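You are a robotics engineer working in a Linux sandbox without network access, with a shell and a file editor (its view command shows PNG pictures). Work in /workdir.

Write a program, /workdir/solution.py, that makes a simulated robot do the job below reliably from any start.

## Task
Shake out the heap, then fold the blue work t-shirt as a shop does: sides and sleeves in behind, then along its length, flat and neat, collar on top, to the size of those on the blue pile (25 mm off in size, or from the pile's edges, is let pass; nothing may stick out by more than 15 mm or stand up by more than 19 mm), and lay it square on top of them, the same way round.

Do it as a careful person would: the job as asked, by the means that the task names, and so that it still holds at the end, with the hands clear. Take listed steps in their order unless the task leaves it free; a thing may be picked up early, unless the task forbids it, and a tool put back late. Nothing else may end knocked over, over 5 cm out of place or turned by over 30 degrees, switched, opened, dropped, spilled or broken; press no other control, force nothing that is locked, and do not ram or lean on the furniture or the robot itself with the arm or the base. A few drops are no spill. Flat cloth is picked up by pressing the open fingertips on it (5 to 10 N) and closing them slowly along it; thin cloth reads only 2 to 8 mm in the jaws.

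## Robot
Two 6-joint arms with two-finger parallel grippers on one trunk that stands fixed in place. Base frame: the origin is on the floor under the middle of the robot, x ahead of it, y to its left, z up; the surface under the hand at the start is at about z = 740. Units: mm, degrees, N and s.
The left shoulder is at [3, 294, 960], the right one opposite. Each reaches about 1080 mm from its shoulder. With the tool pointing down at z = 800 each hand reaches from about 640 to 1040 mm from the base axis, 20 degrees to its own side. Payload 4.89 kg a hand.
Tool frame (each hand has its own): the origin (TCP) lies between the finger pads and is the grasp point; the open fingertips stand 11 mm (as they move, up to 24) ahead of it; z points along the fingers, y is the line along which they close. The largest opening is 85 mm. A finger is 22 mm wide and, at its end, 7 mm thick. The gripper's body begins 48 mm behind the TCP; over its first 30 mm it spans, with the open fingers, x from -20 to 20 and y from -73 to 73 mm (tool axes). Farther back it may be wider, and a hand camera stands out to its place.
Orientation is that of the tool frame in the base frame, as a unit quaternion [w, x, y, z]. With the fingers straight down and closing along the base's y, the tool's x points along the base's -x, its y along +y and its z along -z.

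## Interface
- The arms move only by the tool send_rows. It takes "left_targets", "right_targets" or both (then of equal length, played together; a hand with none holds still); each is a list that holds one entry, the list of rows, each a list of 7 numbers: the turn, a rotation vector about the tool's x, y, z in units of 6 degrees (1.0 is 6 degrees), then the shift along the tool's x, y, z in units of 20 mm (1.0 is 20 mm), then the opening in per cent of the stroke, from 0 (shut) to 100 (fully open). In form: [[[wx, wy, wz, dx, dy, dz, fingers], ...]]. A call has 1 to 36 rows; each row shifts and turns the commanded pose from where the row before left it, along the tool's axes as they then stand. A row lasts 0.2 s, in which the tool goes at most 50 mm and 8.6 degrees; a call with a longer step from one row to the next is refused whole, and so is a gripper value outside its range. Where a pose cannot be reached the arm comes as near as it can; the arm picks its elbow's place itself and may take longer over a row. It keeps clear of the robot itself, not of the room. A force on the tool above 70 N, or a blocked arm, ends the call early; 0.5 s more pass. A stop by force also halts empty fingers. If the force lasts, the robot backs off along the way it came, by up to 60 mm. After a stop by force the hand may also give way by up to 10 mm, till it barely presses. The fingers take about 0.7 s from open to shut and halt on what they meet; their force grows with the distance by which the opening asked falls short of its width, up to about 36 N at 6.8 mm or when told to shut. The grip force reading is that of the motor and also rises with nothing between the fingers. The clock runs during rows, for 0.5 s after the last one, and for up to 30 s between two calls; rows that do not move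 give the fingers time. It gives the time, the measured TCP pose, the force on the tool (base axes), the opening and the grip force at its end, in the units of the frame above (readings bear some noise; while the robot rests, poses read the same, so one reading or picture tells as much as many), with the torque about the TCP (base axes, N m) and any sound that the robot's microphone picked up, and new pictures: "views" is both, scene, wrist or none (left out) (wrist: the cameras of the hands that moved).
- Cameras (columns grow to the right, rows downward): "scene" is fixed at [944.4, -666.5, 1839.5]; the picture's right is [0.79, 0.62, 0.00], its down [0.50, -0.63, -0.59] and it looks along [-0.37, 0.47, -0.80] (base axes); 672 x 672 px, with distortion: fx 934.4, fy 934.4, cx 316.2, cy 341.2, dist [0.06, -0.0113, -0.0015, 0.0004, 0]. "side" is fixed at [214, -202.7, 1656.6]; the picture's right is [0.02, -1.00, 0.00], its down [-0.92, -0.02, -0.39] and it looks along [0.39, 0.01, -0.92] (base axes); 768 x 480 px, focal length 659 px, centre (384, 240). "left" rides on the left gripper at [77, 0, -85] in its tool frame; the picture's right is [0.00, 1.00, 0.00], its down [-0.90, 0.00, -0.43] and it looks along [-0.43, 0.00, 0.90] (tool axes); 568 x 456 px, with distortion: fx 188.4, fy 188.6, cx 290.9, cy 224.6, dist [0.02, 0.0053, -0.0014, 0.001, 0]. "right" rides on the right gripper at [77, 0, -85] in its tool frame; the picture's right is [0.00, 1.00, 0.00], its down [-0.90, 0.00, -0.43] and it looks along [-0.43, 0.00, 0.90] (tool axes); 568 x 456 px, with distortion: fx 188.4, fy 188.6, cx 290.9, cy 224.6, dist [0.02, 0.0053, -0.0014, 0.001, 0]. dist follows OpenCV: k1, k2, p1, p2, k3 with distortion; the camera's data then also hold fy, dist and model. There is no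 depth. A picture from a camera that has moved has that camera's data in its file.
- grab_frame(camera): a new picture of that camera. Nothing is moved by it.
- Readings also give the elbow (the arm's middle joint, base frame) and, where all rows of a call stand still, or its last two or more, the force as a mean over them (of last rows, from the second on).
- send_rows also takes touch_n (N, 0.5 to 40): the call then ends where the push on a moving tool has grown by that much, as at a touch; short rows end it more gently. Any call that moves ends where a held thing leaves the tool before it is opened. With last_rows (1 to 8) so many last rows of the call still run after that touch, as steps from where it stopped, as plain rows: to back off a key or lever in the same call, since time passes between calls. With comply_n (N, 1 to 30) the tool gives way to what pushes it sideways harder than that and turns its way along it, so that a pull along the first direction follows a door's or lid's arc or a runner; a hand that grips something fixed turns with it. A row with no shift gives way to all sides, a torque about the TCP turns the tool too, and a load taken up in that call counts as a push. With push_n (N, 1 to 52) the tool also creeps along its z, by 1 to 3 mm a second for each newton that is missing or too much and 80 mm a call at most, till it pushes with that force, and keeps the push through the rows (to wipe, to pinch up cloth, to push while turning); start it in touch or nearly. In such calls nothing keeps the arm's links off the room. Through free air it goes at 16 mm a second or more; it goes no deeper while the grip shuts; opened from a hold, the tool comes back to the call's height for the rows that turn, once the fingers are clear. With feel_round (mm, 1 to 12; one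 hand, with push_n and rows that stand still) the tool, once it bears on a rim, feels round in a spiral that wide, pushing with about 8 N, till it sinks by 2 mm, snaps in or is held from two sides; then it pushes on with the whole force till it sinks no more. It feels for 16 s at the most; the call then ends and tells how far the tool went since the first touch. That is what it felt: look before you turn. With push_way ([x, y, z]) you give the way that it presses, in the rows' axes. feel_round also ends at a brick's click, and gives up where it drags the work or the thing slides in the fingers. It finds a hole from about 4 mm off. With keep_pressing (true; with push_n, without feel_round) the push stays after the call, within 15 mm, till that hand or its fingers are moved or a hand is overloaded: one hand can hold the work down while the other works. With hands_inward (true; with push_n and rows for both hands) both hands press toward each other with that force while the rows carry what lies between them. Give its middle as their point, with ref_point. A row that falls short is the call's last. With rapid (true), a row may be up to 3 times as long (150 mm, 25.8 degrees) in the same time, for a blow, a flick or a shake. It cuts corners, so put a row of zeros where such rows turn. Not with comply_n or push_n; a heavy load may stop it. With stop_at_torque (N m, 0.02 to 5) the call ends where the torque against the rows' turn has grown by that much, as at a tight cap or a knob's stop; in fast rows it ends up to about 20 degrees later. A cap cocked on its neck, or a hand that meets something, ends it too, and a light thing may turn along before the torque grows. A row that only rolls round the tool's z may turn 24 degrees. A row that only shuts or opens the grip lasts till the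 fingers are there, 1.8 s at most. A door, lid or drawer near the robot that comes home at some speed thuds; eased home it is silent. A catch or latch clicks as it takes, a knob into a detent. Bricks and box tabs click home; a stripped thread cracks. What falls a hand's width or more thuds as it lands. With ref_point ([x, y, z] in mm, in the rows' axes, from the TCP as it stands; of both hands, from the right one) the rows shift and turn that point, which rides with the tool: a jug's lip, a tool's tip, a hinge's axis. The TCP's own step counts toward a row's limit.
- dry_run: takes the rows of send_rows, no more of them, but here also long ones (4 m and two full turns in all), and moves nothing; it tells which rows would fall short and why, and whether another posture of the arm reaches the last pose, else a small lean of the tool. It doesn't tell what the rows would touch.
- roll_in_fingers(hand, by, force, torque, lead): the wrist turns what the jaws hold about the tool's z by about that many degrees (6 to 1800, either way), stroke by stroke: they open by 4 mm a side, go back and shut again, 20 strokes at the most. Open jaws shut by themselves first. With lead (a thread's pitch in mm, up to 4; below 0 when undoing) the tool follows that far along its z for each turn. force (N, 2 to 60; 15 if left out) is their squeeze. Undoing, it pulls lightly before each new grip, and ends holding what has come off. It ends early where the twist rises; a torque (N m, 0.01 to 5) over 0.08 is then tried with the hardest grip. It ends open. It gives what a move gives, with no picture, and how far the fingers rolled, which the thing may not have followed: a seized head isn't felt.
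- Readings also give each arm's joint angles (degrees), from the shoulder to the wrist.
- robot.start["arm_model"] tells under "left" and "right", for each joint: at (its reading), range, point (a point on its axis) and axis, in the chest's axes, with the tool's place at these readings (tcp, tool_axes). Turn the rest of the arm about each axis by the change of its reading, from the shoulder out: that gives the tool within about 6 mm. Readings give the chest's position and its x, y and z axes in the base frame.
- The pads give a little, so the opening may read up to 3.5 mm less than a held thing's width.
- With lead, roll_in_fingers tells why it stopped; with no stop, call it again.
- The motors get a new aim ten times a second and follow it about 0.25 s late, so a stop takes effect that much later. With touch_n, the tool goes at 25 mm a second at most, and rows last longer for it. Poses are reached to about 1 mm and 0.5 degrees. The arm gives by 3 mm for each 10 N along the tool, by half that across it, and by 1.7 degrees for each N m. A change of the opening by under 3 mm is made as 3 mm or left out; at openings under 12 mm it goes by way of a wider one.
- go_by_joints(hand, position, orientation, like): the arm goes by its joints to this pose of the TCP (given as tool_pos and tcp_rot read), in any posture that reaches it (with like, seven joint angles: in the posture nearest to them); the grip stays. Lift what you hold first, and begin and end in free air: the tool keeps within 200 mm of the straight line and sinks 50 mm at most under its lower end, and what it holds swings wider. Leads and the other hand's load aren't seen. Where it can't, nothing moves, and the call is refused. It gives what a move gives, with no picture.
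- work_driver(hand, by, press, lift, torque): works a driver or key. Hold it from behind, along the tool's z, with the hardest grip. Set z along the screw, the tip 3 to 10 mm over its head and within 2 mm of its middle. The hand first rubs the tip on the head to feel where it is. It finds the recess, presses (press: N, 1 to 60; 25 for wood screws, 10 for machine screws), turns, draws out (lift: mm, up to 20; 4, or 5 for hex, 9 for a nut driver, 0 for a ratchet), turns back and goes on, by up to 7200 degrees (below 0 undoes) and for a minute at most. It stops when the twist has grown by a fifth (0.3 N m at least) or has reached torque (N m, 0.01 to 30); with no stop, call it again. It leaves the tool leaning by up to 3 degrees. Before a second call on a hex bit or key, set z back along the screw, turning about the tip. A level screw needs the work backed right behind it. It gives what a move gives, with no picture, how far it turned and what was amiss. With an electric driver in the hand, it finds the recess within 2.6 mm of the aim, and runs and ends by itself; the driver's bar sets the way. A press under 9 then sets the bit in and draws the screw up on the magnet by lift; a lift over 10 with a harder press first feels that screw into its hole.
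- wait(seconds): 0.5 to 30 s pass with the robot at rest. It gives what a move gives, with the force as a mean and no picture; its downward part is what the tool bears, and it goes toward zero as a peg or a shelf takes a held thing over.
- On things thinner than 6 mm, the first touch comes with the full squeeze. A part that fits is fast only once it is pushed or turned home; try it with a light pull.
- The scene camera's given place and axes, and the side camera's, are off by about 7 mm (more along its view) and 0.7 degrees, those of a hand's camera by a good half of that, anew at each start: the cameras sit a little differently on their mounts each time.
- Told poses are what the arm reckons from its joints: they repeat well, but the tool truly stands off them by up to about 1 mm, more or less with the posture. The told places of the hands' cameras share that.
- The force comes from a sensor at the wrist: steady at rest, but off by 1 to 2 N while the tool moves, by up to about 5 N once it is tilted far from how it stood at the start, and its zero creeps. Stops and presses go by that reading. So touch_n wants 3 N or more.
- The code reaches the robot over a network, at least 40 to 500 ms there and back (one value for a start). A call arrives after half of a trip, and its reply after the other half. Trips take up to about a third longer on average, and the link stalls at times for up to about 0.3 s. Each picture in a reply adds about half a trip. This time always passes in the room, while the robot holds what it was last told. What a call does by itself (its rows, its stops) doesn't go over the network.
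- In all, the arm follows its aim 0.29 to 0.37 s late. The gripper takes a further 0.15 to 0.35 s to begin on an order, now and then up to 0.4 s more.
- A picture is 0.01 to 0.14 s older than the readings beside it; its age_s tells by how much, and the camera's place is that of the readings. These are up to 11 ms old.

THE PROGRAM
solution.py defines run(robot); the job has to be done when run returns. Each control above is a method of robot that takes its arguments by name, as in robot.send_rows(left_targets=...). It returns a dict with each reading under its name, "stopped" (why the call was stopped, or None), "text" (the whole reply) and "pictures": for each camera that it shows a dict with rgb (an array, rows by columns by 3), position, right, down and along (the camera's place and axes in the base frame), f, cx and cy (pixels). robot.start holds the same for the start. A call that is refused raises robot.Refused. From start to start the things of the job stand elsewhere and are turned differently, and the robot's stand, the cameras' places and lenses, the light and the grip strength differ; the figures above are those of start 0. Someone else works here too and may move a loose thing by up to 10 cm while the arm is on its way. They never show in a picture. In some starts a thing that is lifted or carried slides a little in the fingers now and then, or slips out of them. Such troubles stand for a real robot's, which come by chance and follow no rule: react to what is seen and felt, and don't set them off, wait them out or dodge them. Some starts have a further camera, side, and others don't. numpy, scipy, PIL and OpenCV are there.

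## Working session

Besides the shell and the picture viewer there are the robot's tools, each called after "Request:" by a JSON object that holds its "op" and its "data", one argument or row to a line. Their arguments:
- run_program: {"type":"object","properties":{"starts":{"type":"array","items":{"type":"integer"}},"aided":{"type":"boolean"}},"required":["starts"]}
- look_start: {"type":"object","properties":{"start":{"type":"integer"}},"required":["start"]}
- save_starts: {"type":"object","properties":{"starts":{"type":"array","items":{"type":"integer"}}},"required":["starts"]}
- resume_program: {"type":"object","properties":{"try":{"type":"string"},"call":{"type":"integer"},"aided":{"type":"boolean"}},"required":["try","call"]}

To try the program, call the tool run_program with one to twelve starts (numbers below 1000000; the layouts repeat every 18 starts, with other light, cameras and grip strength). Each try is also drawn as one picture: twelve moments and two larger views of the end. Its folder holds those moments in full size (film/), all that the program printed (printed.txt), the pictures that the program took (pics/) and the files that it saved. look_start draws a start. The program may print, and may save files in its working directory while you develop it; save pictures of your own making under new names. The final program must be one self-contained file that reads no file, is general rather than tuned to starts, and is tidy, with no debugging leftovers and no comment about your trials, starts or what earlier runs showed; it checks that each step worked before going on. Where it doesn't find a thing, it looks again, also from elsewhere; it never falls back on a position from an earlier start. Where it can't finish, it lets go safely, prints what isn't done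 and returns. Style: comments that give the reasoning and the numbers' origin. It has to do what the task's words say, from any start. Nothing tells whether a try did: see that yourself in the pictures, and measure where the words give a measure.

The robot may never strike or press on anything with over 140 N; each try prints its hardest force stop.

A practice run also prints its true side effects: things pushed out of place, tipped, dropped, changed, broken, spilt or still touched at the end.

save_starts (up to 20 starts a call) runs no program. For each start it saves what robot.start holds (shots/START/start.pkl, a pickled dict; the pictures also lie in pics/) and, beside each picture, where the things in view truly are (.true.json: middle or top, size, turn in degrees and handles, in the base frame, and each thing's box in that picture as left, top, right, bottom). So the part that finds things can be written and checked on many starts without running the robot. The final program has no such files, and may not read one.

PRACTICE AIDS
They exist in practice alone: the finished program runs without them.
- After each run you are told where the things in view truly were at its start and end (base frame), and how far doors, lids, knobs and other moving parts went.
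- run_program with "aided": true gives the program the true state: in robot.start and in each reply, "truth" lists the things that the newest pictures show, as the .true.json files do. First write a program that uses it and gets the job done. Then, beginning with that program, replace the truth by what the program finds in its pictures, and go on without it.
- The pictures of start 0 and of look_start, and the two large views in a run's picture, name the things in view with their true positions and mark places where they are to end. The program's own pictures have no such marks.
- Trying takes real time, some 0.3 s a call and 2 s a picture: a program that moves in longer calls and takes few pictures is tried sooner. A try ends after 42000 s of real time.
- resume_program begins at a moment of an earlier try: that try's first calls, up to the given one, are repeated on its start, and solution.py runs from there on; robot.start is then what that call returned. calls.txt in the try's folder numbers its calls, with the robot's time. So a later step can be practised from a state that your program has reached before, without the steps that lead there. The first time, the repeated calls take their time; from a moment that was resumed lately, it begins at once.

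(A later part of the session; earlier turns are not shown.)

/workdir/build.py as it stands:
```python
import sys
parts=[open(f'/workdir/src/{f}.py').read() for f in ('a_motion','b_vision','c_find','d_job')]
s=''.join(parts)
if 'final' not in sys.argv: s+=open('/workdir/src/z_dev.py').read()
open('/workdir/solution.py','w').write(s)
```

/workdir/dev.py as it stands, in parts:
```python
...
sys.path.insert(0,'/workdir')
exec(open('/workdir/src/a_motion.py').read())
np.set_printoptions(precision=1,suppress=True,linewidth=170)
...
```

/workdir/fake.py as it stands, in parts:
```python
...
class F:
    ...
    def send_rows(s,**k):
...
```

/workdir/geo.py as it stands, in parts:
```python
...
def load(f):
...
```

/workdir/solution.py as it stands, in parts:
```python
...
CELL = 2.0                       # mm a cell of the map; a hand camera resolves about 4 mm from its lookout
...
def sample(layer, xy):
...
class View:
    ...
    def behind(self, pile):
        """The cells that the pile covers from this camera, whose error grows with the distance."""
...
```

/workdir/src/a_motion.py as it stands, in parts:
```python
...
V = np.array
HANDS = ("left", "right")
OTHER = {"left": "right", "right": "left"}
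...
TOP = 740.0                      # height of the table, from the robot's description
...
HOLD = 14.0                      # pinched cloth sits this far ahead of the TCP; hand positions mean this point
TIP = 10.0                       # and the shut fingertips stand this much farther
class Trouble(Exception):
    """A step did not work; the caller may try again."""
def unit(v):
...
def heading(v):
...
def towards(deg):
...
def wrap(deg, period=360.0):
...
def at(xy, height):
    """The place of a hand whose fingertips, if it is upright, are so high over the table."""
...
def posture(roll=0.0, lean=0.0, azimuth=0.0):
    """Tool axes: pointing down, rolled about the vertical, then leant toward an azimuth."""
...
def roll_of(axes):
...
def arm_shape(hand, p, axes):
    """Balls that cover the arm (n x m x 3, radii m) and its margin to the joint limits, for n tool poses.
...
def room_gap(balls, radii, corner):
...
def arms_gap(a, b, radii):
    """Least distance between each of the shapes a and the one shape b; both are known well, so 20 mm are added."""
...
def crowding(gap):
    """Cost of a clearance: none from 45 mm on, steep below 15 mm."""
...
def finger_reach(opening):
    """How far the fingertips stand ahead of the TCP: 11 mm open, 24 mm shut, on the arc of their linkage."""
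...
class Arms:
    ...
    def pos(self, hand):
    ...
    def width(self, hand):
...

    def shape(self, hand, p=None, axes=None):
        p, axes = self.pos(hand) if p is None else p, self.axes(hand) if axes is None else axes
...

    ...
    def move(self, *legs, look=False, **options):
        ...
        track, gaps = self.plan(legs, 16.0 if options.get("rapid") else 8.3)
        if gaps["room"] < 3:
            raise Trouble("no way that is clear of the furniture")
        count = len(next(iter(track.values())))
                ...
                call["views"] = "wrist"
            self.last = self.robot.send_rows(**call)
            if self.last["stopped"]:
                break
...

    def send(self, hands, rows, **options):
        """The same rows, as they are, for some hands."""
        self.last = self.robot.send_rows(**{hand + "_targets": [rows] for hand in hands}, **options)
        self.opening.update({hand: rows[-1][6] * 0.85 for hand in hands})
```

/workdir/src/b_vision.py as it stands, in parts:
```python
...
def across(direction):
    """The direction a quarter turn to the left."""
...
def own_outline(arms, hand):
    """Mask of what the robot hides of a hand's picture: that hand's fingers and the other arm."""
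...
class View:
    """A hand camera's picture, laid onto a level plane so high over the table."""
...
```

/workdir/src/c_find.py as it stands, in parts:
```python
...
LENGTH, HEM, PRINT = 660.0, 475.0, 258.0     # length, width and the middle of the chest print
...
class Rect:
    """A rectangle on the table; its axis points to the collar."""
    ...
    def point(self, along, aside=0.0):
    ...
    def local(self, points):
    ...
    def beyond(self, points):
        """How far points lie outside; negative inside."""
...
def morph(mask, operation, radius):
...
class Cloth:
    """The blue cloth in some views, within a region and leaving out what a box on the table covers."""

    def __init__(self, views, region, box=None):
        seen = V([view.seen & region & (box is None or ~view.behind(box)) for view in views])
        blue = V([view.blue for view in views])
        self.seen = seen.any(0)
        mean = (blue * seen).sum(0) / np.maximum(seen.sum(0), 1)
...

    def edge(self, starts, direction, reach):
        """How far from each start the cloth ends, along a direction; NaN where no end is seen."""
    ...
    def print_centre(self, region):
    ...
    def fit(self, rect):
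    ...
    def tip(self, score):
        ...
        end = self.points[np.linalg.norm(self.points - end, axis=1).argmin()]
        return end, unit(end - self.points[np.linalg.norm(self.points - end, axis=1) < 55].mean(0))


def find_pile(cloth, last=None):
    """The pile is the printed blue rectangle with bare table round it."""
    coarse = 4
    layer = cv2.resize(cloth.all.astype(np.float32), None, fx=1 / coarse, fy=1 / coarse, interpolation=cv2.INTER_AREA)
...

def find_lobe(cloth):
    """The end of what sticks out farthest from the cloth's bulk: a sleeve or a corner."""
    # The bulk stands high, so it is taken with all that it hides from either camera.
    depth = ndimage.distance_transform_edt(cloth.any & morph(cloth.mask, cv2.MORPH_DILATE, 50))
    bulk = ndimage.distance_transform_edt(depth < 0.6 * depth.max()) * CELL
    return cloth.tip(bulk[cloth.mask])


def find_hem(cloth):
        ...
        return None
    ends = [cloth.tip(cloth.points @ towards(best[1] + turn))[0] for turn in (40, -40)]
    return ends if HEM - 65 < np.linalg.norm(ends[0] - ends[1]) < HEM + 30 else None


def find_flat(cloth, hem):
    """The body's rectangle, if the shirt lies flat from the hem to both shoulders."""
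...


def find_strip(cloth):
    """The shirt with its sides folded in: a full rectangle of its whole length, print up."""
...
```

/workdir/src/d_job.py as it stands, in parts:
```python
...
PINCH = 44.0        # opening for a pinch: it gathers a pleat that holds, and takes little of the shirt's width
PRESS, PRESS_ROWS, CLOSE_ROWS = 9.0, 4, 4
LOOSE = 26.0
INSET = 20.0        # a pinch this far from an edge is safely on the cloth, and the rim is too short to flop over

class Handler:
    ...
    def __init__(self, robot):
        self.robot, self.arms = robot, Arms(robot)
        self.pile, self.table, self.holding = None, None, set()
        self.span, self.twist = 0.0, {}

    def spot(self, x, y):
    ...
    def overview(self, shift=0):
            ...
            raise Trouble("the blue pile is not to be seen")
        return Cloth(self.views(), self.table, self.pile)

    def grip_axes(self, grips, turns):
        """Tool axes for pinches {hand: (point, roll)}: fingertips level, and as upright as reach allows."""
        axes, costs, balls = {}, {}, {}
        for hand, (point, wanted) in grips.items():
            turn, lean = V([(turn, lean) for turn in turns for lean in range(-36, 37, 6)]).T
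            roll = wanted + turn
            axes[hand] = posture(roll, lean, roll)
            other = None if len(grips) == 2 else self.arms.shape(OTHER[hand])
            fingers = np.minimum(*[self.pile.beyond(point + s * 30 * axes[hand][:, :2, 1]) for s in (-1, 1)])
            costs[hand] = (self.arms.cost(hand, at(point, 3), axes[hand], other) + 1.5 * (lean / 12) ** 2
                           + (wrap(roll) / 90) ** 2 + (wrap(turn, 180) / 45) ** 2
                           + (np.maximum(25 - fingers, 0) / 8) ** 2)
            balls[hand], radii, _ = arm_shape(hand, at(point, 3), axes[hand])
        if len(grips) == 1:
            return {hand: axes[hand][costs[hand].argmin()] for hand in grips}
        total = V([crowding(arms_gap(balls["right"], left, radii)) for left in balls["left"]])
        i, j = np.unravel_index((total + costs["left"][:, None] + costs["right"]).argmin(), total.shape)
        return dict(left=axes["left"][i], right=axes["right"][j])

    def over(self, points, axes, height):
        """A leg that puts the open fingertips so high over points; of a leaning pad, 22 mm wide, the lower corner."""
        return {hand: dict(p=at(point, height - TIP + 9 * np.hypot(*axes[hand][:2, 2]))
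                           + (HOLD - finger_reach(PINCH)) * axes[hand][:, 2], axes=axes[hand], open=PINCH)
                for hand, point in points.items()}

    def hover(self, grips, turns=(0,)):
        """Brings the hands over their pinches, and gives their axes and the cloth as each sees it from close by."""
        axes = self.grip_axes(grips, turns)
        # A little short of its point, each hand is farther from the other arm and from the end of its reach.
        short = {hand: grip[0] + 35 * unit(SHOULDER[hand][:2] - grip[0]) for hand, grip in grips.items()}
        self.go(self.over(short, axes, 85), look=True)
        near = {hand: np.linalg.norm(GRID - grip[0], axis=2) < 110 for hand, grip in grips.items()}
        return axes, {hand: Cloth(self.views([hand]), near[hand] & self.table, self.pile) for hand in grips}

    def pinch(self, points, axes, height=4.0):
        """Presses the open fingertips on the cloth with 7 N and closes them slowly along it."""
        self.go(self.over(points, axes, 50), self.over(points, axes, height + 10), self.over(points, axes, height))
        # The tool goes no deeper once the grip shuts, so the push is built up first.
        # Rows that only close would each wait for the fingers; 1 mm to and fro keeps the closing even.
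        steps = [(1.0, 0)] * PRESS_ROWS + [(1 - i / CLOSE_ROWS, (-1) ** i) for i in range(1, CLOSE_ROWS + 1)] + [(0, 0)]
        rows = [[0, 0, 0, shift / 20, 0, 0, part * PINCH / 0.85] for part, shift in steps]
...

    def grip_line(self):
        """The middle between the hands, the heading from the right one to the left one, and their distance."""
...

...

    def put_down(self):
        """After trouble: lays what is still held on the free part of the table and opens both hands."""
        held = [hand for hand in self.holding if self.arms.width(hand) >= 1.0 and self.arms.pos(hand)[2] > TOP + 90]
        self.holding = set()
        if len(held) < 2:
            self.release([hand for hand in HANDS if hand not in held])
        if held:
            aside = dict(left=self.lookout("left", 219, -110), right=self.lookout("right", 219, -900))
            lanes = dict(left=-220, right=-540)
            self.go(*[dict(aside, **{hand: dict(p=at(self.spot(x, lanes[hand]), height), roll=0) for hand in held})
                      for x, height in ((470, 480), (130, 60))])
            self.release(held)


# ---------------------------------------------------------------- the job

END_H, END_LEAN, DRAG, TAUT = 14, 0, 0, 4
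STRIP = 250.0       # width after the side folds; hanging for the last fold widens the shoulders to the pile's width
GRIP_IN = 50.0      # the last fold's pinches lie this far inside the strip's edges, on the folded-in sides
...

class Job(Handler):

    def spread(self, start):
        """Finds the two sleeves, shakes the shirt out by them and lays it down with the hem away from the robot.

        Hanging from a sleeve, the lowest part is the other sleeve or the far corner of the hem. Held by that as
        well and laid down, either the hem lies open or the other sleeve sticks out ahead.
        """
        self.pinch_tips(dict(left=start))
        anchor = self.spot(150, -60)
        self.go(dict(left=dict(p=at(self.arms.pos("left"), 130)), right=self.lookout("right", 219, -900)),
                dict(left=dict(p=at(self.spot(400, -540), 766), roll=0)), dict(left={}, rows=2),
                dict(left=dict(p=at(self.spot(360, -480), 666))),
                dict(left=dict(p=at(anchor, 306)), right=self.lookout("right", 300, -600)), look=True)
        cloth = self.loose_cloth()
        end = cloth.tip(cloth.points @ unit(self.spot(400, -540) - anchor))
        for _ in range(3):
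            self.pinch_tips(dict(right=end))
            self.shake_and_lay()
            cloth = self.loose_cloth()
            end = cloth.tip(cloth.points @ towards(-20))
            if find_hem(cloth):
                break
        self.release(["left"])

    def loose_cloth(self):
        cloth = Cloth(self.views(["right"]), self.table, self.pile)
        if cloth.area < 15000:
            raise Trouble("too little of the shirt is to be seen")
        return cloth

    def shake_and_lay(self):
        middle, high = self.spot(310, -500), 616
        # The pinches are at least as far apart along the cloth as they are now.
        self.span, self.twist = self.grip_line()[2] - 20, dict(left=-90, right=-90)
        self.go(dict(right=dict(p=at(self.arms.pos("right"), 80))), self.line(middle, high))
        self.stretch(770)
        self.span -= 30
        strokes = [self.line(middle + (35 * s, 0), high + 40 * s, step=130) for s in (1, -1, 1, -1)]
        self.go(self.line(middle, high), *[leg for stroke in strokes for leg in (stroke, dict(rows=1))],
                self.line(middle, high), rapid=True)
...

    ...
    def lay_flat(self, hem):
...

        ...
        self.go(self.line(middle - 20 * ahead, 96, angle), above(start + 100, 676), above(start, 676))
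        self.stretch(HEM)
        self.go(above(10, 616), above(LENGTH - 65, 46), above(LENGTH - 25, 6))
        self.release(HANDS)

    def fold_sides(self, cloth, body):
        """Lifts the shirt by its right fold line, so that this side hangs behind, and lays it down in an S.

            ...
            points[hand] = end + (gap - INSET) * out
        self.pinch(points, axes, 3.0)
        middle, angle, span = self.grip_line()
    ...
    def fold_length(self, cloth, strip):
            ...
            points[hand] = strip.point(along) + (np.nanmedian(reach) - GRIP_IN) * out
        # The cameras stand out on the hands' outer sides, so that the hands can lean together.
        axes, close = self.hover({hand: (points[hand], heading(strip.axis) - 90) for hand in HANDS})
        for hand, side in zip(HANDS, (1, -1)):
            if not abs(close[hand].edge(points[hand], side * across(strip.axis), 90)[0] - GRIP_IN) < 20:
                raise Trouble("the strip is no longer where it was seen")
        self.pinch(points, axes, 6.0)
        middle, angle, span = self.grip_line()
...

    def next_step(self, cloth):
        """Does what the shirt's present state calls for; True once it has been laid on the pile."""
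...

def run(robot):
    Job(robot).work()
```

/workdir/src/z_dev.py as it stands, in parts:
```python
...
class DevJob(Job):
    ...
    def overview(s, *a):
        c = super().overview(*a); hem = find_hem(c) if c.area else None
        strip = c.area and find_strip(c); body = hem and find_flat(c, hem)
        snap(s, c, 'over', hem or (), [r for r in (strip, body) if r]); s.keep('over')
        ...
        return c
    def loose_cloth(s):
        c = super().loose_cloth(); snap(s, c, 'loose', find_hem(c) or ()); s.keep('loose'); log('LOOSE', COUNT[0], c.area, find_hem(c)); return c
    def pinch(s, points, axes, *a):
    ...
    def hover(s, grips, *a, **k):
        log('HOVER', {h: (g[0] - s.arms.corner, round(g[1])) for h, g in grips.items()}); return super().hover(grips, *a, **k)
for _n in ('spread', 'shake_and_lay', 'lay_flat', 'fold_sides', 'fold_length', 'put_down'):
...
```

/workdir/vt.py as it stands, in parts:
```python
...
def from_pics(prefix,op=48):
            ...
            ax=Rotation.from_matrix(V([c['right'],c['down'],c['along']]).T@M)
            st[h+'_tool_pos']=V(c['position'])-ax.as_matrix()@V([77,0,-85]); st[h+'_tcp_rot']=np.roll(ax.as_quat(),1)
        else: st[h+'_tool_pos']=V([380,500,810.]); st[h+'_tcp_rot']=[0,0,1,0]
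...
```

View /workdir/v/a.png

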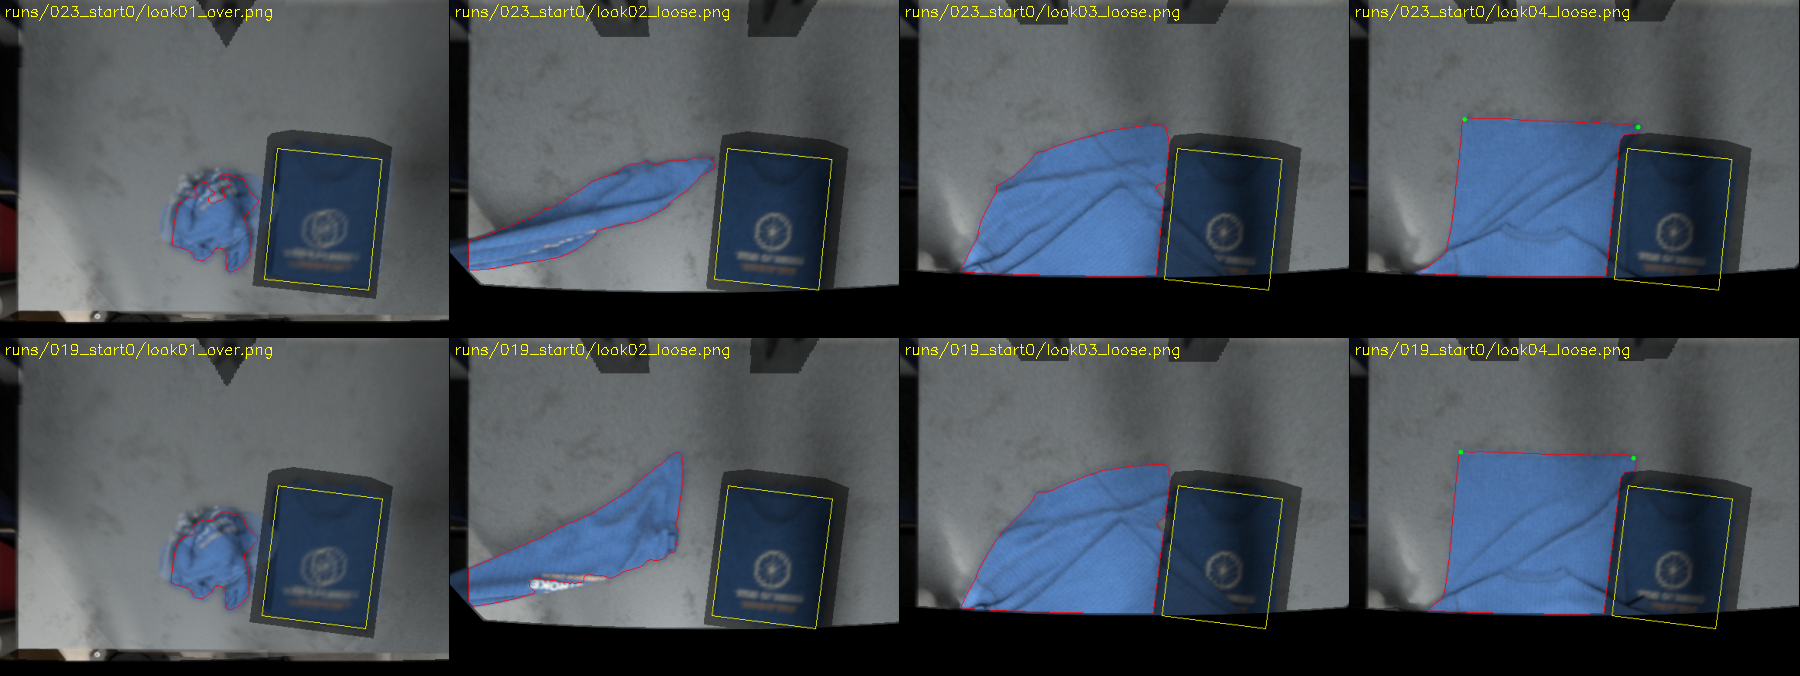

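```bash
cd /workdir && cat > /tmp/a.py <<'E'
import sys; sys.path.insert(0,'/workdir')
from vt import *
from v.t2 import table
for f in sorted(glob.glob('runs/019_start*/state*_over.pkl')+glob.glob('runs/023_start*/state0[1-7]_over.pkl')):
    last,corner,pile=pickle.load(open(f,'rb')); A=arms_of(last); p=Rect(**pile)
    o=[o for o in last['truth'] if 'work' in o['name']][0]
    if o['lies_open']<0.4: continue
    c=Cloth([View(last['pictures'][h],own_outline(A,h),3) for h in HANDS],table(corner),p)
    q=V(o['corners'])[:,:2]; sz=sorted([np.linalg.norm(q[0]-q[1]),np.linalg.norm(q[1]-q[2])])
    s=find_strip(c); hem=find_hem(c); b=hem and find_flat(c,hem)
    oc=V(o['own_corners'])[:,:2]; nk=V(o['neck'][:2])
    msg=''
    if s: msg=f'strip w {s.width:.0f} truth {sz[0]:.0f}x{sz[1]:.0f} centre err {s.centre-q.mean(0)} neck in strip {s.local(nk)}'
    elif b: msg=f'body w {b.width:.0f} neck {b.local(nk)} hem {b.local(oc[:2]).round().tolist()} sl {b.local(oc[2:]).round().tolist()}'
    elif hem: msg=f'hem err {hem[0]-oc[1]} {hem[1]-oc[0]}'
    if o['lies_open']>0.85 or s or not hem: print(f[5:24],o['lies_open'],int(c.area/1000),msg)
E
python /tmp/a.py
```

```text
019_start0/state06_ 0.91 304 body w 474 neck [327.7  -3.9] hem [[-326.0, 228.0], [-326.0, -236.0]] sl [[169.0, -284.0], [155.0, 222.0]]
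019_start0/state07_ 0.45 138 strip w 232 truth 228x658 centre err [ 2.7 14.8] neck in strip [320.9  -5.5]
019_start1/state05_ 0.94 315 body w 475 neck [331.4   5.6] hem [[-331.0, 233.0], [-311.0, -235.0]] sl [[167.0, -251.0], [201.0, 332.0]]
019_start1/state06_ 0.5 163 strip w 255 truth 246x646 centre err [-5.2 23.5] neck in strip [312.5   3.6]
019_start12/state06 0.92 311 body w 471 neck [335.2  -4.5] hem [[-320.0, 233.0], [-322.0, -218.0]] sl [[157.0, -239.0], [163.0, 235.0]]
019_start12/state07 0.92 311 body w 472 neck [335.1  -2.2] hem [[-321.0, 233.0], [-321.0, -218.0]] sl [[157.0, -237.0], [162.0, 236.0]]
019_start12/state08 0.92 310 body w 472 neck [334.4  -1.5] hem [[-322.0, 233.0], [-322.0, -218.0]] sl [[157.0, -237.0], [161.0, 237.0]]
019_start12/state09 0.92 310 body w 471 neck [335.1  -2.1] hem [[-321.0, 233.0], [-321.0, -218.0]] sl [[157.0, -237.0], [162.0, 236.0]]
019_start12/state10 0.92 311 body w 472 neck [335.5  -1.8] hem [[-320.0, 233.0], [-321.0, -218.0]] sl [[158.0, -237.0], [162.0, 237.0]]
019_start12/state11 0.92 311 body w 472 neck [335.2  -2.3] hem [[-321.0, 232.0], [-321.0, -218.0]] sl [[158.0, -237.0], [162.0, 236.0]]
019_start12/state12 0.92 311 body w 471 neck [336.3  -1.5] hem [[-320.0, 233.0], [-320.0, -218.0]] sl [[159.0, -237.0], [163.0, 237.0]]
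019_start12/state13 0.92 310 body w 471 neck [334.7  -3.1] hem [[-321.0, 233.0], [-322.0, -218.0]] sl [[157.0, -238.0], [162.0, 235.0]]
019_start12/state14 0.92 310 body w 471 neck [335.8  -4.6] hem [[-319.0, 233.0], [-321.0, -217.0]] sl [[157.0, -239.0], [164.0, 235.0]]
019_start12/state15 0.92 310 body w 471 neck [334.4  -2.2] hem [[-321.0, 233.0], [-322.0, -218.0]] sl [[157.0, -237.0], [161.0, 236.0]]
019_start17/state05 0.93 310 body w 479 neck [340.4  -1.2] hem [[-329.0, 239.0], [-322.0, -230.0]] sl [[162.0, -248.0], [207.0, 282.0]]
019_start17/state06 0.49 152 strip w 248 truth 240x658 centre err [ 1.1 23.8] neck in strip [317.7  -2.3]
019_start2/state05_ 0.94 319 body w 481 neck [329.4   0.7] hem [[-325.0, 241.0], [-331.0, -224.0]] sl [[172.0, -255.0], [220.0, 311.0]]
019_start2/state06_ 0.51 166 strip w 249 truth 234x663 centre err [ 2.6 23.5] neck in strip [311.5   5.7]
019_start3/state06_ 0.91 314 body w 473 neck [341.5  -3.6] hem [[-323.0, 235.0], [-311.0, -219.0]] sl [[140.0, -253.0], [223.0, 275.0]]
019_start3/state07_ 0.47 154 strip w 236 truth 228x650 centre err [-5.  15.1] neck in strip [322.6  -7.3]
023_start1/state06_ 0.9 302 body w 476 neck [320.8   2.3] hem [[-338.0, 226.0], [-325.0, -224.0]] sl [[156.0, -237.0], [142.0, 241.0]]
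023_start1/state07_ 0.45 149 strip w 230 truth 229x645 centre err [ 7.4 26.5] neck in strip [314.3   9. ]
023_start12/state05 0.89 301 hem err [-10.   2.] [-7. 10.]
023_start12/state06 0.89 300 hem err [-10.   2.] [-3. 12.]
023_start12/state07 0.89 301 hem err [-8.  2.] [-5. 12.]
023_start17/state06 0.9 299 body w 473 neck [331.4  14.6] hem [[-334.0, 232.0], [-328.0, -232.0]] sl [[169.0, -260.0], [198.0, 262.0]]
023_start17/state07 0.49 155 strip w 252 truth 232x628 centre err [ 6.5 12.8] neck in strip [322.4  30.4]
023_start4/state05_ 0.89 296 
```

```bash
cd /workdir && for s in 0 3 4 12; do grep -n "HOVER" runs/023_start$s/log.txt | tail -1 | cut -c1-150; ls runs/023_start$s/pics | grep png | tail -14 | tr '\n' ' '; echo; done; tail -3 runs/023_start12/printed.txt; grep "=====" runs/023_start12/log.txt | awk '{print $2}' | tr '\n' ' '
```

```text
326:HOVER {'left': (array([ 491.2, -267.4]), 132), 'right': (array([ 470.6, -687.2]), 42)}
075_left.png 075_right.png 076_left.png 076_right.png 079_left.png 079_right.png 080_left.png 080_right.png 083_left.png 083_right.png 084_left.png 084_right.png 087_left.png 087_right.png 
284:HOVER {'left': (array([ 125.8, -217.3]), -82)}
059_right.png 060_left.png 063_left.png 063_right.png 064_left.png 067_left.png 067_right.png 068_left.png 071_left.png 071_right.png 072_left.png 072_right.png 075_left.png 075_right.png 
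710:HOVER {'left': (array([ 72.8, -97.4]), 194)}
159_right.png 160_left.png 163_left.png 163_right.png 164_left.png 166_left.png 166_right.png 167_left.png 169_left.png 169_right.png 171_left.png 171_right.png 173_left.png 173_right.png 
298:HOVER {'left': (array([ 739.5, -217.3]), 124), 'right': (array([ 662.7, -621.5]), 34)}
064_left.png 064_right.png 067_left.png 067_right.png 068_left.png 068_right.png 071_left.png 071_right.png 074_left.png 074_right.png 075_left.png 075_right.png 077_left.png 077_right.png 
Trying again: the shirt's edge is not where it was seen.
Trying again: no way that is clear of the furniture.
['spread', 'shake_an', 'lay_flat', 'lay_flat', 'put_down', 'lay_flat', 'put_down', 'lay_flat', 'put_down', 'lay_flat', 'put_down', 'fold_sid', 'put_down', 'fold_sid', 'put_down', 'fold_sid', 'put_down', 'fold_sid', 'put_down', 'fold_sid', 'put_down', 'lay_flat', 'put_down']
spread shake_and_lay lay_flat lay_flat put_down lay_flat put_down lay_flat put_down lay_flat put_down fold_sides put_down fold_sides put_down fold_sides put_down fold_sides put_down fold_sides put_down lay_flat put_down 
```

```bash
cd /workdir && R=runs/023_start; python mont.py v/a.png 3 568 ${R}0/pics/080_right.png ${R}0/pics/080_left.png ${R}3/pics/064_left.png ${R}4/pics/164_left.png ${R}12/pics/068_left.png ${R}12/pics/068_right.png
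```

```text
(no output)
```

View /workdir/v/a.png

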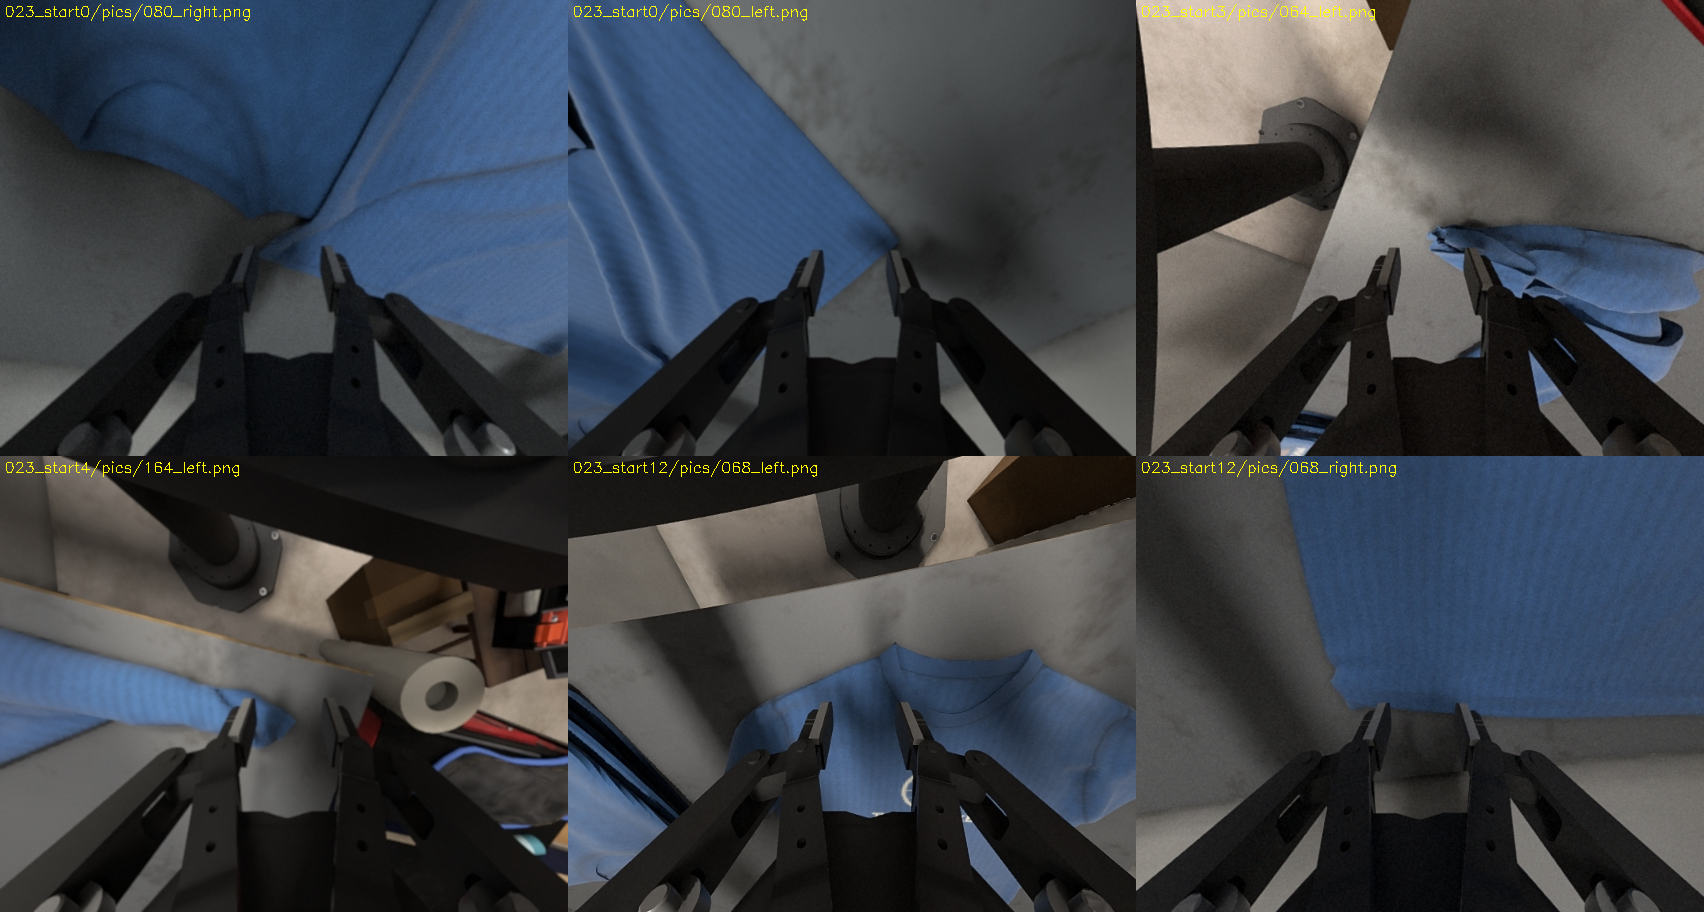

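```bash
cd /workdir && cat > /tmp/a.py <<'E'
import sys; sys.path.insert(0,'/workdir')
from vt import *
from v.t2 import table
import re
ims=[]
for run,st in (('019_start0',6),('019_start1',5),('019_start2',5),('019_start3',6),('019_start17',5),('023_start1',6),('023_start17',6),('023_start12',5)):
    last,corner,pile=pickle.load(open(glob.glob(f'runs/{run}/state{st:02d}_over.pkl')[0],'rb')); A=arms_of(last); p=Rect(**pile)
    o=[o for o in last['truth'] if 'work' in o['name']][0]
    c=Cloth([View(last['pictures'][h],own_outline(A,h),3) for h in HANDS],table(corner),p)
    oc=V(o['own_corners'])[:,:2]; nk=V(o['neck'][:2]); hm=oc[:2].mean(0)
    T=Rect(nk,nk-hm,0,0)
    # find the hover pictures: first pair after this overview
    fs=sorted(glob.glob(f'runs/{run}/pics/*_left.png')); 
    k=[i for i,f in enumerate(fs) if np.allclose(geo.load(f)['position'],last['pictures']['left']['position'],atol=.05) and np.array_equal(geo.load(f)['rgb'],last['pictures']['left']['rgb'])][0]
    n=fs[k+1].split('/')[-1][:3]
    if run=='023_start12': n='068'
    B=from_pics(f'{run}/pics/{n}',44)
    L=Cloth([View(B.last['pictures']['left'],own_outline(B,'left'),3)],table(corner),p); R_=Cloth([View(B.last['pictures']['right'],own_outline(B,'right'),3)],table(corner),p)
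    tips=[T.local(L.tip(L.points@T.axis-1e3*(np.linalg.norm(L.points-T.point(0,s*85),axis=1)>60))[0]) for s in (1,-1)]
    tipo=[T.local(c.tip(c.points@T.axis-1e3*(np.linalg.norm(c.points-T.point(0,s*85),axis=1)>60))[0]) for s in (1,-1)]
    seam=R_.edge(T.point(-660+V([40,70,100,130]),127),across(T.axis),160)
    sh=L.edge(T.point(-70,V([110,127,145])),T.axis,100)-70
    print(run,'tips',*tips,'over',*tipo,'seam',seam+127,'shoulder',sh,'print',T.local(c.print_centre(c.mask)),'len',round(np.linalg.norm(nk-hm)))
E
python /tmp/a.py
```

```text
019_start0 tips [ 8.6 71.9] [ 11.4 -70.1] over [ 7.  69.6] [  7.5 -70.9] seam [241.5 237.5 236.5 236.5] shoulder [-15.5 -23.5 -32.5] print [-260.3   -0.8] len 654
019_start1 tips [11.4 68. ] [ 14.2 -63.5] over [11.2 57.8] [  4.1 -75.4] seam [236.5 235.5 232.5   nan] shoulder [ -9.5 -14.5 -21.5] print [-260.4    0.5] len 652
019_start2 tips [ 8.6 43.8] [ 17.9 -73.8] over [-2.2 53. ] [  1.5 -69.1] seam [243.5 241.5 240.5 240.5] shoulder [ -7.5 -12.5 -18.5] print [-249.5   -9. ] len 658
019_start3 tips [ 2.4 68.2] [ 10.4 -72.3] over [-7.4 40.3] [  6.1 -70.9] seam [229.5 234.5 235.5 237.5] shoulder [-19.5 -26.5 -34.5] print [-265.3   -9.4] len 659
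019_start17 tips [12.7 66. ] [ 14.9 -80.7] over [ 1.3 71.8] [  3.  -72.9] seam [235.5 232.5 232.5   nan] shoulder [-14.5 -22.5 -29.5] print [-259.6   -3.5] len 666
023_start1 tips [11.3 66.7] [ 15.  -66.4] over [ 6.4 59.8] [  7.1 -79.9] seam [228.5 234.5 234.5 235.5] shoulder [-11.5   nan   nan] print [-259.1   -5.2] len 652
023_start17 tips [ 8.6 58.2] [  7.5 -69.7] over [-7.2 67.7] [  2.3 -74.6] seam [234.5 236.5 236.5 236.5] shoulder [-20.5   nan   nan] print [-268.2    2.8] len 662
023_start12 tips [14.8 67.9] [  9.5 -67.4] over [ 4.7 78.2] [ -2.1 -59.4] seam [240.5 239.5 242.5 243.5] shoulder [-5.5  nan  nan] print [-257.3   -7. ] len 643
```

```bash
cd /workdir && cp -r src src_023 && python - <<'E'
import re
def sub(f, a, b, n=1):
    s=open(f).read(); assert s.count(a)>=1, (f,a[:60]); open(f,'w').write(s.replace(a,b) if n==0 else s.replace(a,b,n))
A='src/a_motion.py'
sub(A,'''    def shape(self, hand, p=None, axes=None):''','''    def easiest(self, ways):
        """Of some poses {hand: (places, axes, costs)}, the numbers of those that best clear the room and each other."""
        costs, balls = {}, {}
        for hand, (p, axes, cost) in ways.items():
            costs[hand] = cost + self.cost(hand, p, axes, None if len(ways) == 2 else self.shape(OTHER[hand]))
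            balls[hand], radii, _ = arm_shape(hand, p, axes)
        if len(ways) == 1:
            return {hand: costs[hand].argmin() for hand in ways}
        both = V([crowding(arms_gap(balls["right"], left, radii)) for left in balls["left"]])
        return dict(zip(HANDS, np.unravel_index((both + costs["left"][:, None] + costs["right"]).argmin(), both.shape)))

    def shape(self, hand, p=None, axes=None):''')
sub(A,'''        if gaps["room"] < 3:
''','''        now = [arm_shape(h, self.pos(h), self.axes(h)[None]) for h in track]
        # An arm that already stands too near may still move away.
        if gaps["room"] < min([3] + [room_gap(balls, radii, self.corner)[0] - 1 for balls, radii, _ in now]):
''')
sub(A,'''            self.last = self.robot.send_rows(**call)
''','''            self._call(call)
''')
sub(A,'''        self.last = self.robot.send_rows(**{hand + "_targets": [rows] for hand in hands}, **options)
        self.opening.update({hand: rows[-1][6] * 0.85 for hand in hands})
''','''        self._call({**{hand + "_targets": [rows] for hand in hands}, **options})
        self.opening.update({hand: rows[-1][6] * 0.85 for hand in hands})

    def _call(self, call):
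        try:
            self.last = self.robot.send_rows(**call)
        except self.robot.Refused as refusal:
            raise Trouble(f"a move was refused ({refusal})")
''')
C='src/c_find.py'
sub(C,'''    def __init__(self, views, region, box=None):
        seen = V([view.seen & region & (box is None or ~view.behind(box)) for view in views])
        blue = V([view.blue for view in views])
''','''    def __init__(self, views, region, box=None, earlier=None):
        seen = V([view.seen & region & (box is None or ~view.behind(box)) for view in views])
        blue = V([view.blue for view in views])
        if earlier:
            # An earlier look stands in for what is hidden now.
            blue, seen = np.where(seen, blue, earlier.all), seen | earlier.seen
''')
sub(C,'''        return end, unit(end - self.points[np.linalg.norm(self.points - end, axis=1) < 55].mean(0))
''','''        return end, unit(end - self.points[np.linalg.norm(self.points - end, axis=1) < 55].mean(0))

    def tip_near(self, place, out):
        """The end that sticks out farthest along a direction, within 60 mm of a place."""
        return self.tip(self.points @ out - 1000 * (np.linalg.norm(self.points - place, axis=1) > 60))
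''')
sub(C,'''def find_lobe(cloth):
    """The end of what sticks out farthest from the cloth's bulk: a sleeve or a corner."""
    # The bulk stands high, so it is taken with all that it hides from either camera.
    depth = ndimage.distance_transform_edt(cloth.any & morph(cloth.mask, cv2.MORPH_DILATE, 50))
    bulk = ndimage.distance_transform_edt(depth < 0.6 * depth.max()) * CELL
    return cloth.tip(bulk[cloth.mask])
''','''def lobe_score(cloth):
    """How far each point sticks out from the cloth's bulk: most at the end of a sleeve or at a corner."""
    # The bulk stands high, so it is taken with all that it hides from either camera.
    depth = ndimage.distance_transform_edt(cloth.any & morph(cloth.mask, cv2.MORPH_DILATE, 50))
    return (ndimage.distance_transform_edt(depth < 0.6 * depth.max()) * CELL)[cloth.mask]


def far_corners(cloth, angle):
    """The left and the right corner of the cloth's end at a heading."""
    return [cloth.tip(cloth.points @ towards(angle + turn))[0] for turn in (40, -40)]
''')
sub(C,'''    ends = [cloth.tip(cloth.points @ towards(best[1] + turn))[0] for turn in (40, -40)]
''','''    ends = far_corners(cloth, best[1])
''')
s=open(C).read()
i,j=s.index('def find_flat'),s.index('def find_strip')
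s=s[:i]+'''def find_flat(cloth):
    """The body's rectangle, if the shirt lies flat and on its back, with the hem away from the robot."""
    hem, centre = far_corners(cloth, -10), cloth.print_centre(cloth.mask)
    axis = across(unit(hem[0] - hem[1]))
    # Only the half below the sleeves has straight sides.
    lower = cloth.fit(Rect(np.mean(hem, 0) + 160 * axis, axis, 320, HEM))
    if lower is None or centre is None or abs(lower.width - HEM) > 25:
        return None
    along, aside = lower.local(centre)
    if abs(along + lower.length / 2 + PRINT - LENGTH) > 45 or abs(aside) > 35:
        return None
    body = Rect(lower.point(along + PRINT - LENGTH / 2), lower.axis, LENGTH, lower.width)
    # 130 mm from the middle, the shoulders' edge is 20 mm short of the neck.
    return body if sample(cloth.mask, body.point(LENGTH / 2 - 55, V([-130, 130]))).min() > 0.5 else None


'''+s[j:]
open(C,'w').write(s)

D='src/d_job.py'
sub(D,'''        self.pile, self.table, self.holding = None, None, set()
''','''        self.pile, self.table, self.cloth, self.holding = None, None, None, set()
''')
sub(D,'''        return Cloth(self.views(), self.table, self.pile)

''','''        return self.loose_cloth()

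    def loose_cloth(self, hands=HANDS):
        self.cloth = Cloth(self.views(hands), self.table, self.pile)
        # Even the heap covers twice as much.
        if self.cloth.area < 15000:
            raise Trouble("too little of the shirt is to be seen")
        return self.cloth

''')
s=open(D).read()
i,j=s.index('    def grip_axes'),s.index('    def grip_line')
s=s[:i]+'''    def grip_axes(self, grips, turns):
        """Tool axes for pinches {hand: (point, roll)}: fingertips level, and as upright as reach allows."""
        turn, lean = V([(turn, lean) for turn in turns for lean in range(-36, 37, 6)]).T
        ways = {}
        for hand, (point, wanted) in grips.items():
            roll = wanted + turn
            axes = posture(roll, lean, roll)
            fingers = np.minimum(*[self.pile.beyond(point + s * 30 * axes[:, :2, 1]) for s in (-1, 1)])
            ways[hand] = at(point, 3), axes, (1.5 * (lean / 12) ** 2 + (wrap(roll) / 90) ** 2 + (wrap(turn, 180) / 45) ** 2
                                              + (np.maximum(25 - fingers, 0) / 8) ** 2)
        return {hand: ways[hand][1][i] for hand, i in self.arms.easiest(ways).items()}

    def over(self, points, axes, height):
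        """A leg that puts the open fingertips so high over points; of a leaning pad, 22 mm wide, the lower corner."""
        return {hand: dict(p=at(point, height - TIP + 9 * np.hypot(*axes[hand][:2, 2]))
                           + (HOLD - finger_reach(PINCH)) * axes[hand][:, 2], axes=axes[hand], open=PINCH)
                for hand, point in points.items()}

    def hover(self, grips, sights, turns=(0,)):
        """Brings the hands near their pinches, with the given places in sight; gives their axes and what each sees."""
        axes = self.grip_axes(grips, turns)
        leg = self.over({hand: grip[0] for hand, grip in grips.items()}, axes, 85)
        shifts = V([(x, y, z) for x in (-40, 0, 40) for y in (-40, 0, 40) for z in (0, 35, 80)])
        ways = {}
        for hand in grips:
            places = leg[hand]["p"] + shifts
            lens = places + axes[hand] @ (LENS - (0, 0, HOLD))
            # The fingers begin just below the picture's middle, so the places are to lie 25 mm above it.
            below = ((V([at(sight, -TIP) for sight in sights[hand]]) - lens[:, None]) @ axes[hand] @ LENS_DOWN).max(1)
            ways[hand] = (places, np.tile(axes[hand], (len(shifts), 1, 1)),
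                          (np.maximum(below + 25, 0) / 8) ** 2 + (shifts ** 2).sum(1) / 70 ** 2)
        self.go({hand: dict(leg[hand], p=ways[hand][0][i]) for hand, i in self.arms.easiest(ways).items()}, look=True)
        return axes, {hand: Cloth(self.views([hand]), self.table, self.pile, self.cloth) for hand in grips}

    def pinch(self, points, axes, height=4.0):
        """Presses the open fingertips on the cloth and closes them slowly along it."""
        legs = [self.over(points, axes, h) for h in (60, height + 10, height)]
        self.go(*legs)
        for hand in points:
            if np.linalg.norm((self.arms.pos(hand) - legs[-1][hand]["p"])[:2]) > 15:
                raise Trouble(f"the {hand} hand does not reach its place")
        # The tool goes no deeper once the grip shuts, so the push is built up first.
        # Rows that only close would each wait for the fingers; 1 mm to and fro keeps the closing even.
        steps = [(1.0, 0)] * PRESS_ROWS + [(1 - i / CLOSE_ROWS, (-1) ** i) for i in range(1, CLOSE_ROWS + 1)] + [(0, 0)]
        self.arms.send(points, [[0, 0, 0, shift / 20, 0, 0, part * PINCH / 0.85] for part, shift in steps], push_n=PRESS)
        # The fingers rub on the table and shut fully only when the push is taken off: the arm has given by 3 mm.
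        self.arms.send(points, [[0, 0, 0, 0, 0, -1.5 / 20, 0]] * 2 + [[0] * 7])
        self.holding |= set(points)
        for hand in points:
            if self.arms.width(hand) < 1.0:
                raise Trouble(f"the {hand} hand caught no cloth")
        middle, angle, self.span = self.grip_line()
        self.twist = {hand: wrap(roll_of(self.arms.axes(hand)) - angle) for hand in HANDS}

    def pinch_tips(self, tips):
        """Pinches ends of the cloth {hand: (end, way out)}, after a second look from close by."""
        axes, close = self.hover({hand: (end - INSET * out, heading(out) + 90) for hand, (end, out) in tips.items()},
                                 {hand: [end, end - INSET * out] for hand, (end, out) in tips.items()},
                                 turns=[half + turn for half in (0, 180) for turn in (0, -22, 22, -45, 45)])
        points = {}
        for hand, (end, out) in tips.items():
            seen, way = close[hand].tip_near(end, out)
            if np.linalg.norm(seen - end) > 45:
                raise Trouble("the cloth is no longer where it was seen")
            points[hand] = seen - INSET * unit(out + way)
        self.pinch(points, axes)

'''+s[j:]
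i,j=s.index('    def put_down'),s.index('# ---------------------------------------------------------------- the job')
s=s[:i]+'''    def put_down(self):
        """After trouble: lays what still hangs from a hand on the free part of the table; True if there was any."""
        held = [hand for hand in self.holding if self.arms.width(hand) >= 1.0 and self.arms.pos(hand)[2] > TOP + 120]
        self.holding = set()
        if len(held) < 2:
            self.release([hand for hand in HANDS if hand not in held])
        if held:
            aside = dict(left=self.lookout("left", 219, -110), right=self.lookout("right", 219, -900))
            lanes = dict(left=-220, right=-540)
            self.go(*[dict(aside, **{hand: dict(p=at(self.spot(x, lanes[hand]), height), roll=0) for hand in held})
                      for x, height in ((470, 480), (130, 60))])
            self.release(held)
        return bool(held)


'''+s[j:]
i,j=s.index('class Job(Handler)'),s.index('    def shake_and_lay')
s=s[:i]+'''class Job(Handler):

    def __init__(self, robot):
        super().__init__(robot)
        self.best_end, self.tried = None, []     # the heading of a good end to begin with; ends that did not serve

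    def first_grip(self, cloth):
        """The end to lift the shirt by: one that the left hand reaches, and that has not failed before."""
        score = lobe_score(cloth) if self.best_end is None else cloth.points @ towards(self.best_end)
        self.best_end = None
        for _ in range(8):
            end, out = cloth.tip(score - sum(1000 * (np.linalg.norm(cloth.points - p, axis=1) < 70) for p in self.tried))
            self.tried.append(end)
            if self.arms.effort("left", at(end, 6)) < 15:
                return end, out
        raise Trouble("no end of the shirt is within reach")

    def spread(self, cloth):
        """Finds the two sleeves, shakes the shirt out by them and lays it down with the hem away from the robot.

        Hanging from a sleeve, the lowest part is the other sleeve or the far corner of the hem. Held by that as
        well and laid down, either the hem lies open or the other sleeve sticks out ahead, near the right hand.
        """
        self.pinch_tips(dict(left=self.first_grip(cloth)))
        anchor = self.spot(150, -60)
        self.go(dict(left=dict(p=at(self.arms.pos("left"), 130)), right=self.lookout("right", 219, -900)),
                dict(left=dict(p=at(self.spot(400, -540), 766), roll=0)), dict(left={}, rows=2),
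                dict(left=dict(p=at(self.spot(360, -480), 666))),
                dict(left=dict(p=at(anchor, 306)), right=self.lookout("right", 300, -600)), look=True)
        self.tried = []
        cloth = self.loose_cloth(["right"])
        end = cloth.tip(cloth.points @ unit(self.spot(400, -540) - anchor))
        for _ in range(3):
            self.pinch_tips(dict(right=end))
            self.shake_and_lay()
            cloth = self.loose_cloth(["right"])
            end = cloth.tip(cloth.points @ towards(-20))
            # The sleeves' ends are 700 mm apart. With less, or with the end near the left hand, that hand has no sleeve.
            if find_hem(cloth) or self.span < 620 or self.arms.pos("left")[1] - end[0][1] < self.span / 2:
                break
        self.best_end = None if find_hem(cloth) else -20
        self.release(["left"])

'''+s[j:]
i,j=s.index('    def next_step'),s.index('def run(robot)')
s=s[:i]+'''    def next_step(self, cloth, afresh):
        """Does what the shirt's present state calls for, or begins afresh; True once it has been laid on the pile."""
        # Lying flat it covers 0.95 of its length times its width, with the shoulders still folded over under 0.8.
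        flat = cloth.area > 0.85 * LENGTH * HEM
        if not afresh:
            strip, body, hem = find_strip(cloth), flat and find_flat(cloth), not flat and find_hem(cloth)
            if strip:
                self.fold_length(cloth, strip)
                return True
            if body or hem:
                self.fold_sides(body) if body else self.lay_flat(hem)
                return False
        if flat:
            # If it lies on its face, beginning with the sleeve on the right turns it over.
            self.best_end = -125 if cloth.print_centre(cloth.mask) is None else 105
        self.spread(cloth)
        return False

    def work(self):
        self.find_room()
        failures = 0
        for _ in range(ROUNDS):
            try:
                if failures and self.put_down():
                    self.best_end = 180
                if self.next_step(self.overview(), failures >= 2):
                    return
                failures = 0
            except Trouble as trouble:
                print(f"Trying again: {trouble}.")
                failures += 1


'''+s[j:]
i,j=s.index('    def fold_sides'),s.index("        self.pinch(points, axes, 3.0)")
s=s[:i]+'''    def fold_sides(self, body):
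        """Lifts the shirt by its right fold line, so that this side hangs behind, and lays it down in an S.

        The left side lands first, on the way out; the way back lays the chest over it and the right side under it.
        """
        line, right = STRIP / 2 + 2, across(body.axis)
        ends = dict(left=(body.point(LENGTH / 2 - 20, line), body.axis), right=(body.point(-LENGTH / 2, line), -body.axis))
        axes, close = self.hover({hand: (end - INSET * out, heading(-body.axis)) for hand, (end, out) in ends.items()},
                                 {hand: [end, end + 10 * out] for hand, (end, out) in ends.items()})
        # From close by, the collar's points (68 mm from the middle) and the side seam show where the line runs.
        collar = V([close["left"].tip_near(place, body.axis)[0] for place in body.point(LENGTH / 2 + 10, V([-68, 68]))])
        seam = line + close["right"].edge(body.point(V([50, 80, 110]) - LENGTH / 2, line), right, 160)
        off = dict(left=body.local(collar)[:, 1].mean(), right=np.median(seam) - HEM / 2)
        points = {}
        for hand, (end, out) in ends.items():
            end = end + (off[hand] if abs(off[hand]) < 30 else 0) * right
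            gap = close[hand].edge(end - 55 * out, out, 110)[0] - 55
            if not abs(gap) < 45:
                raise Trouble("the shirt's edge is not where it was seen")
            points[hand] = end + (gap - INSET) * out
'''+s[j:]
open(D,'w').write(s)
sub(D,'''        # The cameras stand out on the hands' outer sides, so that the hands can lean together.
        axes, close = self.hover({hand: (points[hand], heading(strip.axis) - 90) for hand in HANDS})
        for hand, side in zip(HANDS, (1, -1)):
            if not abs(close[hand].edge(points[hand], side * across(strip.axis), 90)[0] - GRIP_IN) < 20:
                raise Trouble("the strip is no longer where it was seen")
''','''        outs = dict(left=across(strip.axis), right=-across(strip.axis))
        axes, close = self.hover({hand: (points[hand], heading(strip.axis) - 90) for hand in HANDS},
                                 {hand: [points[hand] + GRIP_IN * outs[hand]] for hand in HANDS})
        for hand, out in outs.items():
            off = np.median(close[hand].edge(points[hand] + np.outer([-15, 0, 15], strip.axis), out, 90)) - GRIP_IN
            if not abs(off) < 25:
                raise Trouble("the strip is no longer where it was seen")
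            points[hand] = points[hand] + off * out
''')
sub(D,'''        self.stretch(HEM)
''','''        self.stretch(HEM)
        # Let go under that pull, a corner would spring back and flip over.
        self.span -= 12
''')
sub(D,'''INSET = 20.0 ''','''LENS, LENS_DOWN = V([77.0, 0.0, -85.0]), V([-0.90, 0.0, -0.43])      # a hand camera in its tool's axes
INSET = 20.0 ''')
sub(D,'END_H, END_LEAN','ROUNDS = 9\nEND_H, END_LEAN')
sub(D,'PRESS, PRESS_ROWS, CLOSE_ROWS = 9.0, 4, 4','PRESS, PRESS_ROWS, CLOSE_ROWS = 8.0, 4, 4')
Z='src/z_dev.py'
sub(Z,"body = hem and find_flat(c, hem)","body = c.area > 266000 and find_flat(c)")
sub(Z,'''    def loose_cloth(s):
        c = super().loose_cloth(); snap''','''    def loose_cloth(s, hands=HANDS):
        c = super().loose_cloth(hands)
        if len(hands) == 2: return c
        snap''')
sub(Z,"return super().hover(grips, *a, **k)","r = super().hover(grips, *a, **k); s.keep('hover'); return r")
E
grep -n "TIP\b" src/d_job.py | head; python build.py && python -c "import ast;ast.parse(open('/workdir/solution.py').read())"
```

```text
81:        return {hand: dict(p=at(point, height - TIP + 9 * np.hypot(*axes[hand][:2, 2]))
95:            below = ((V([at(sight, -TIP) for sight in sights[hand]]) - lens[:, None]) @ axes[hand] @ LENS_DOWN).max(1)
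```

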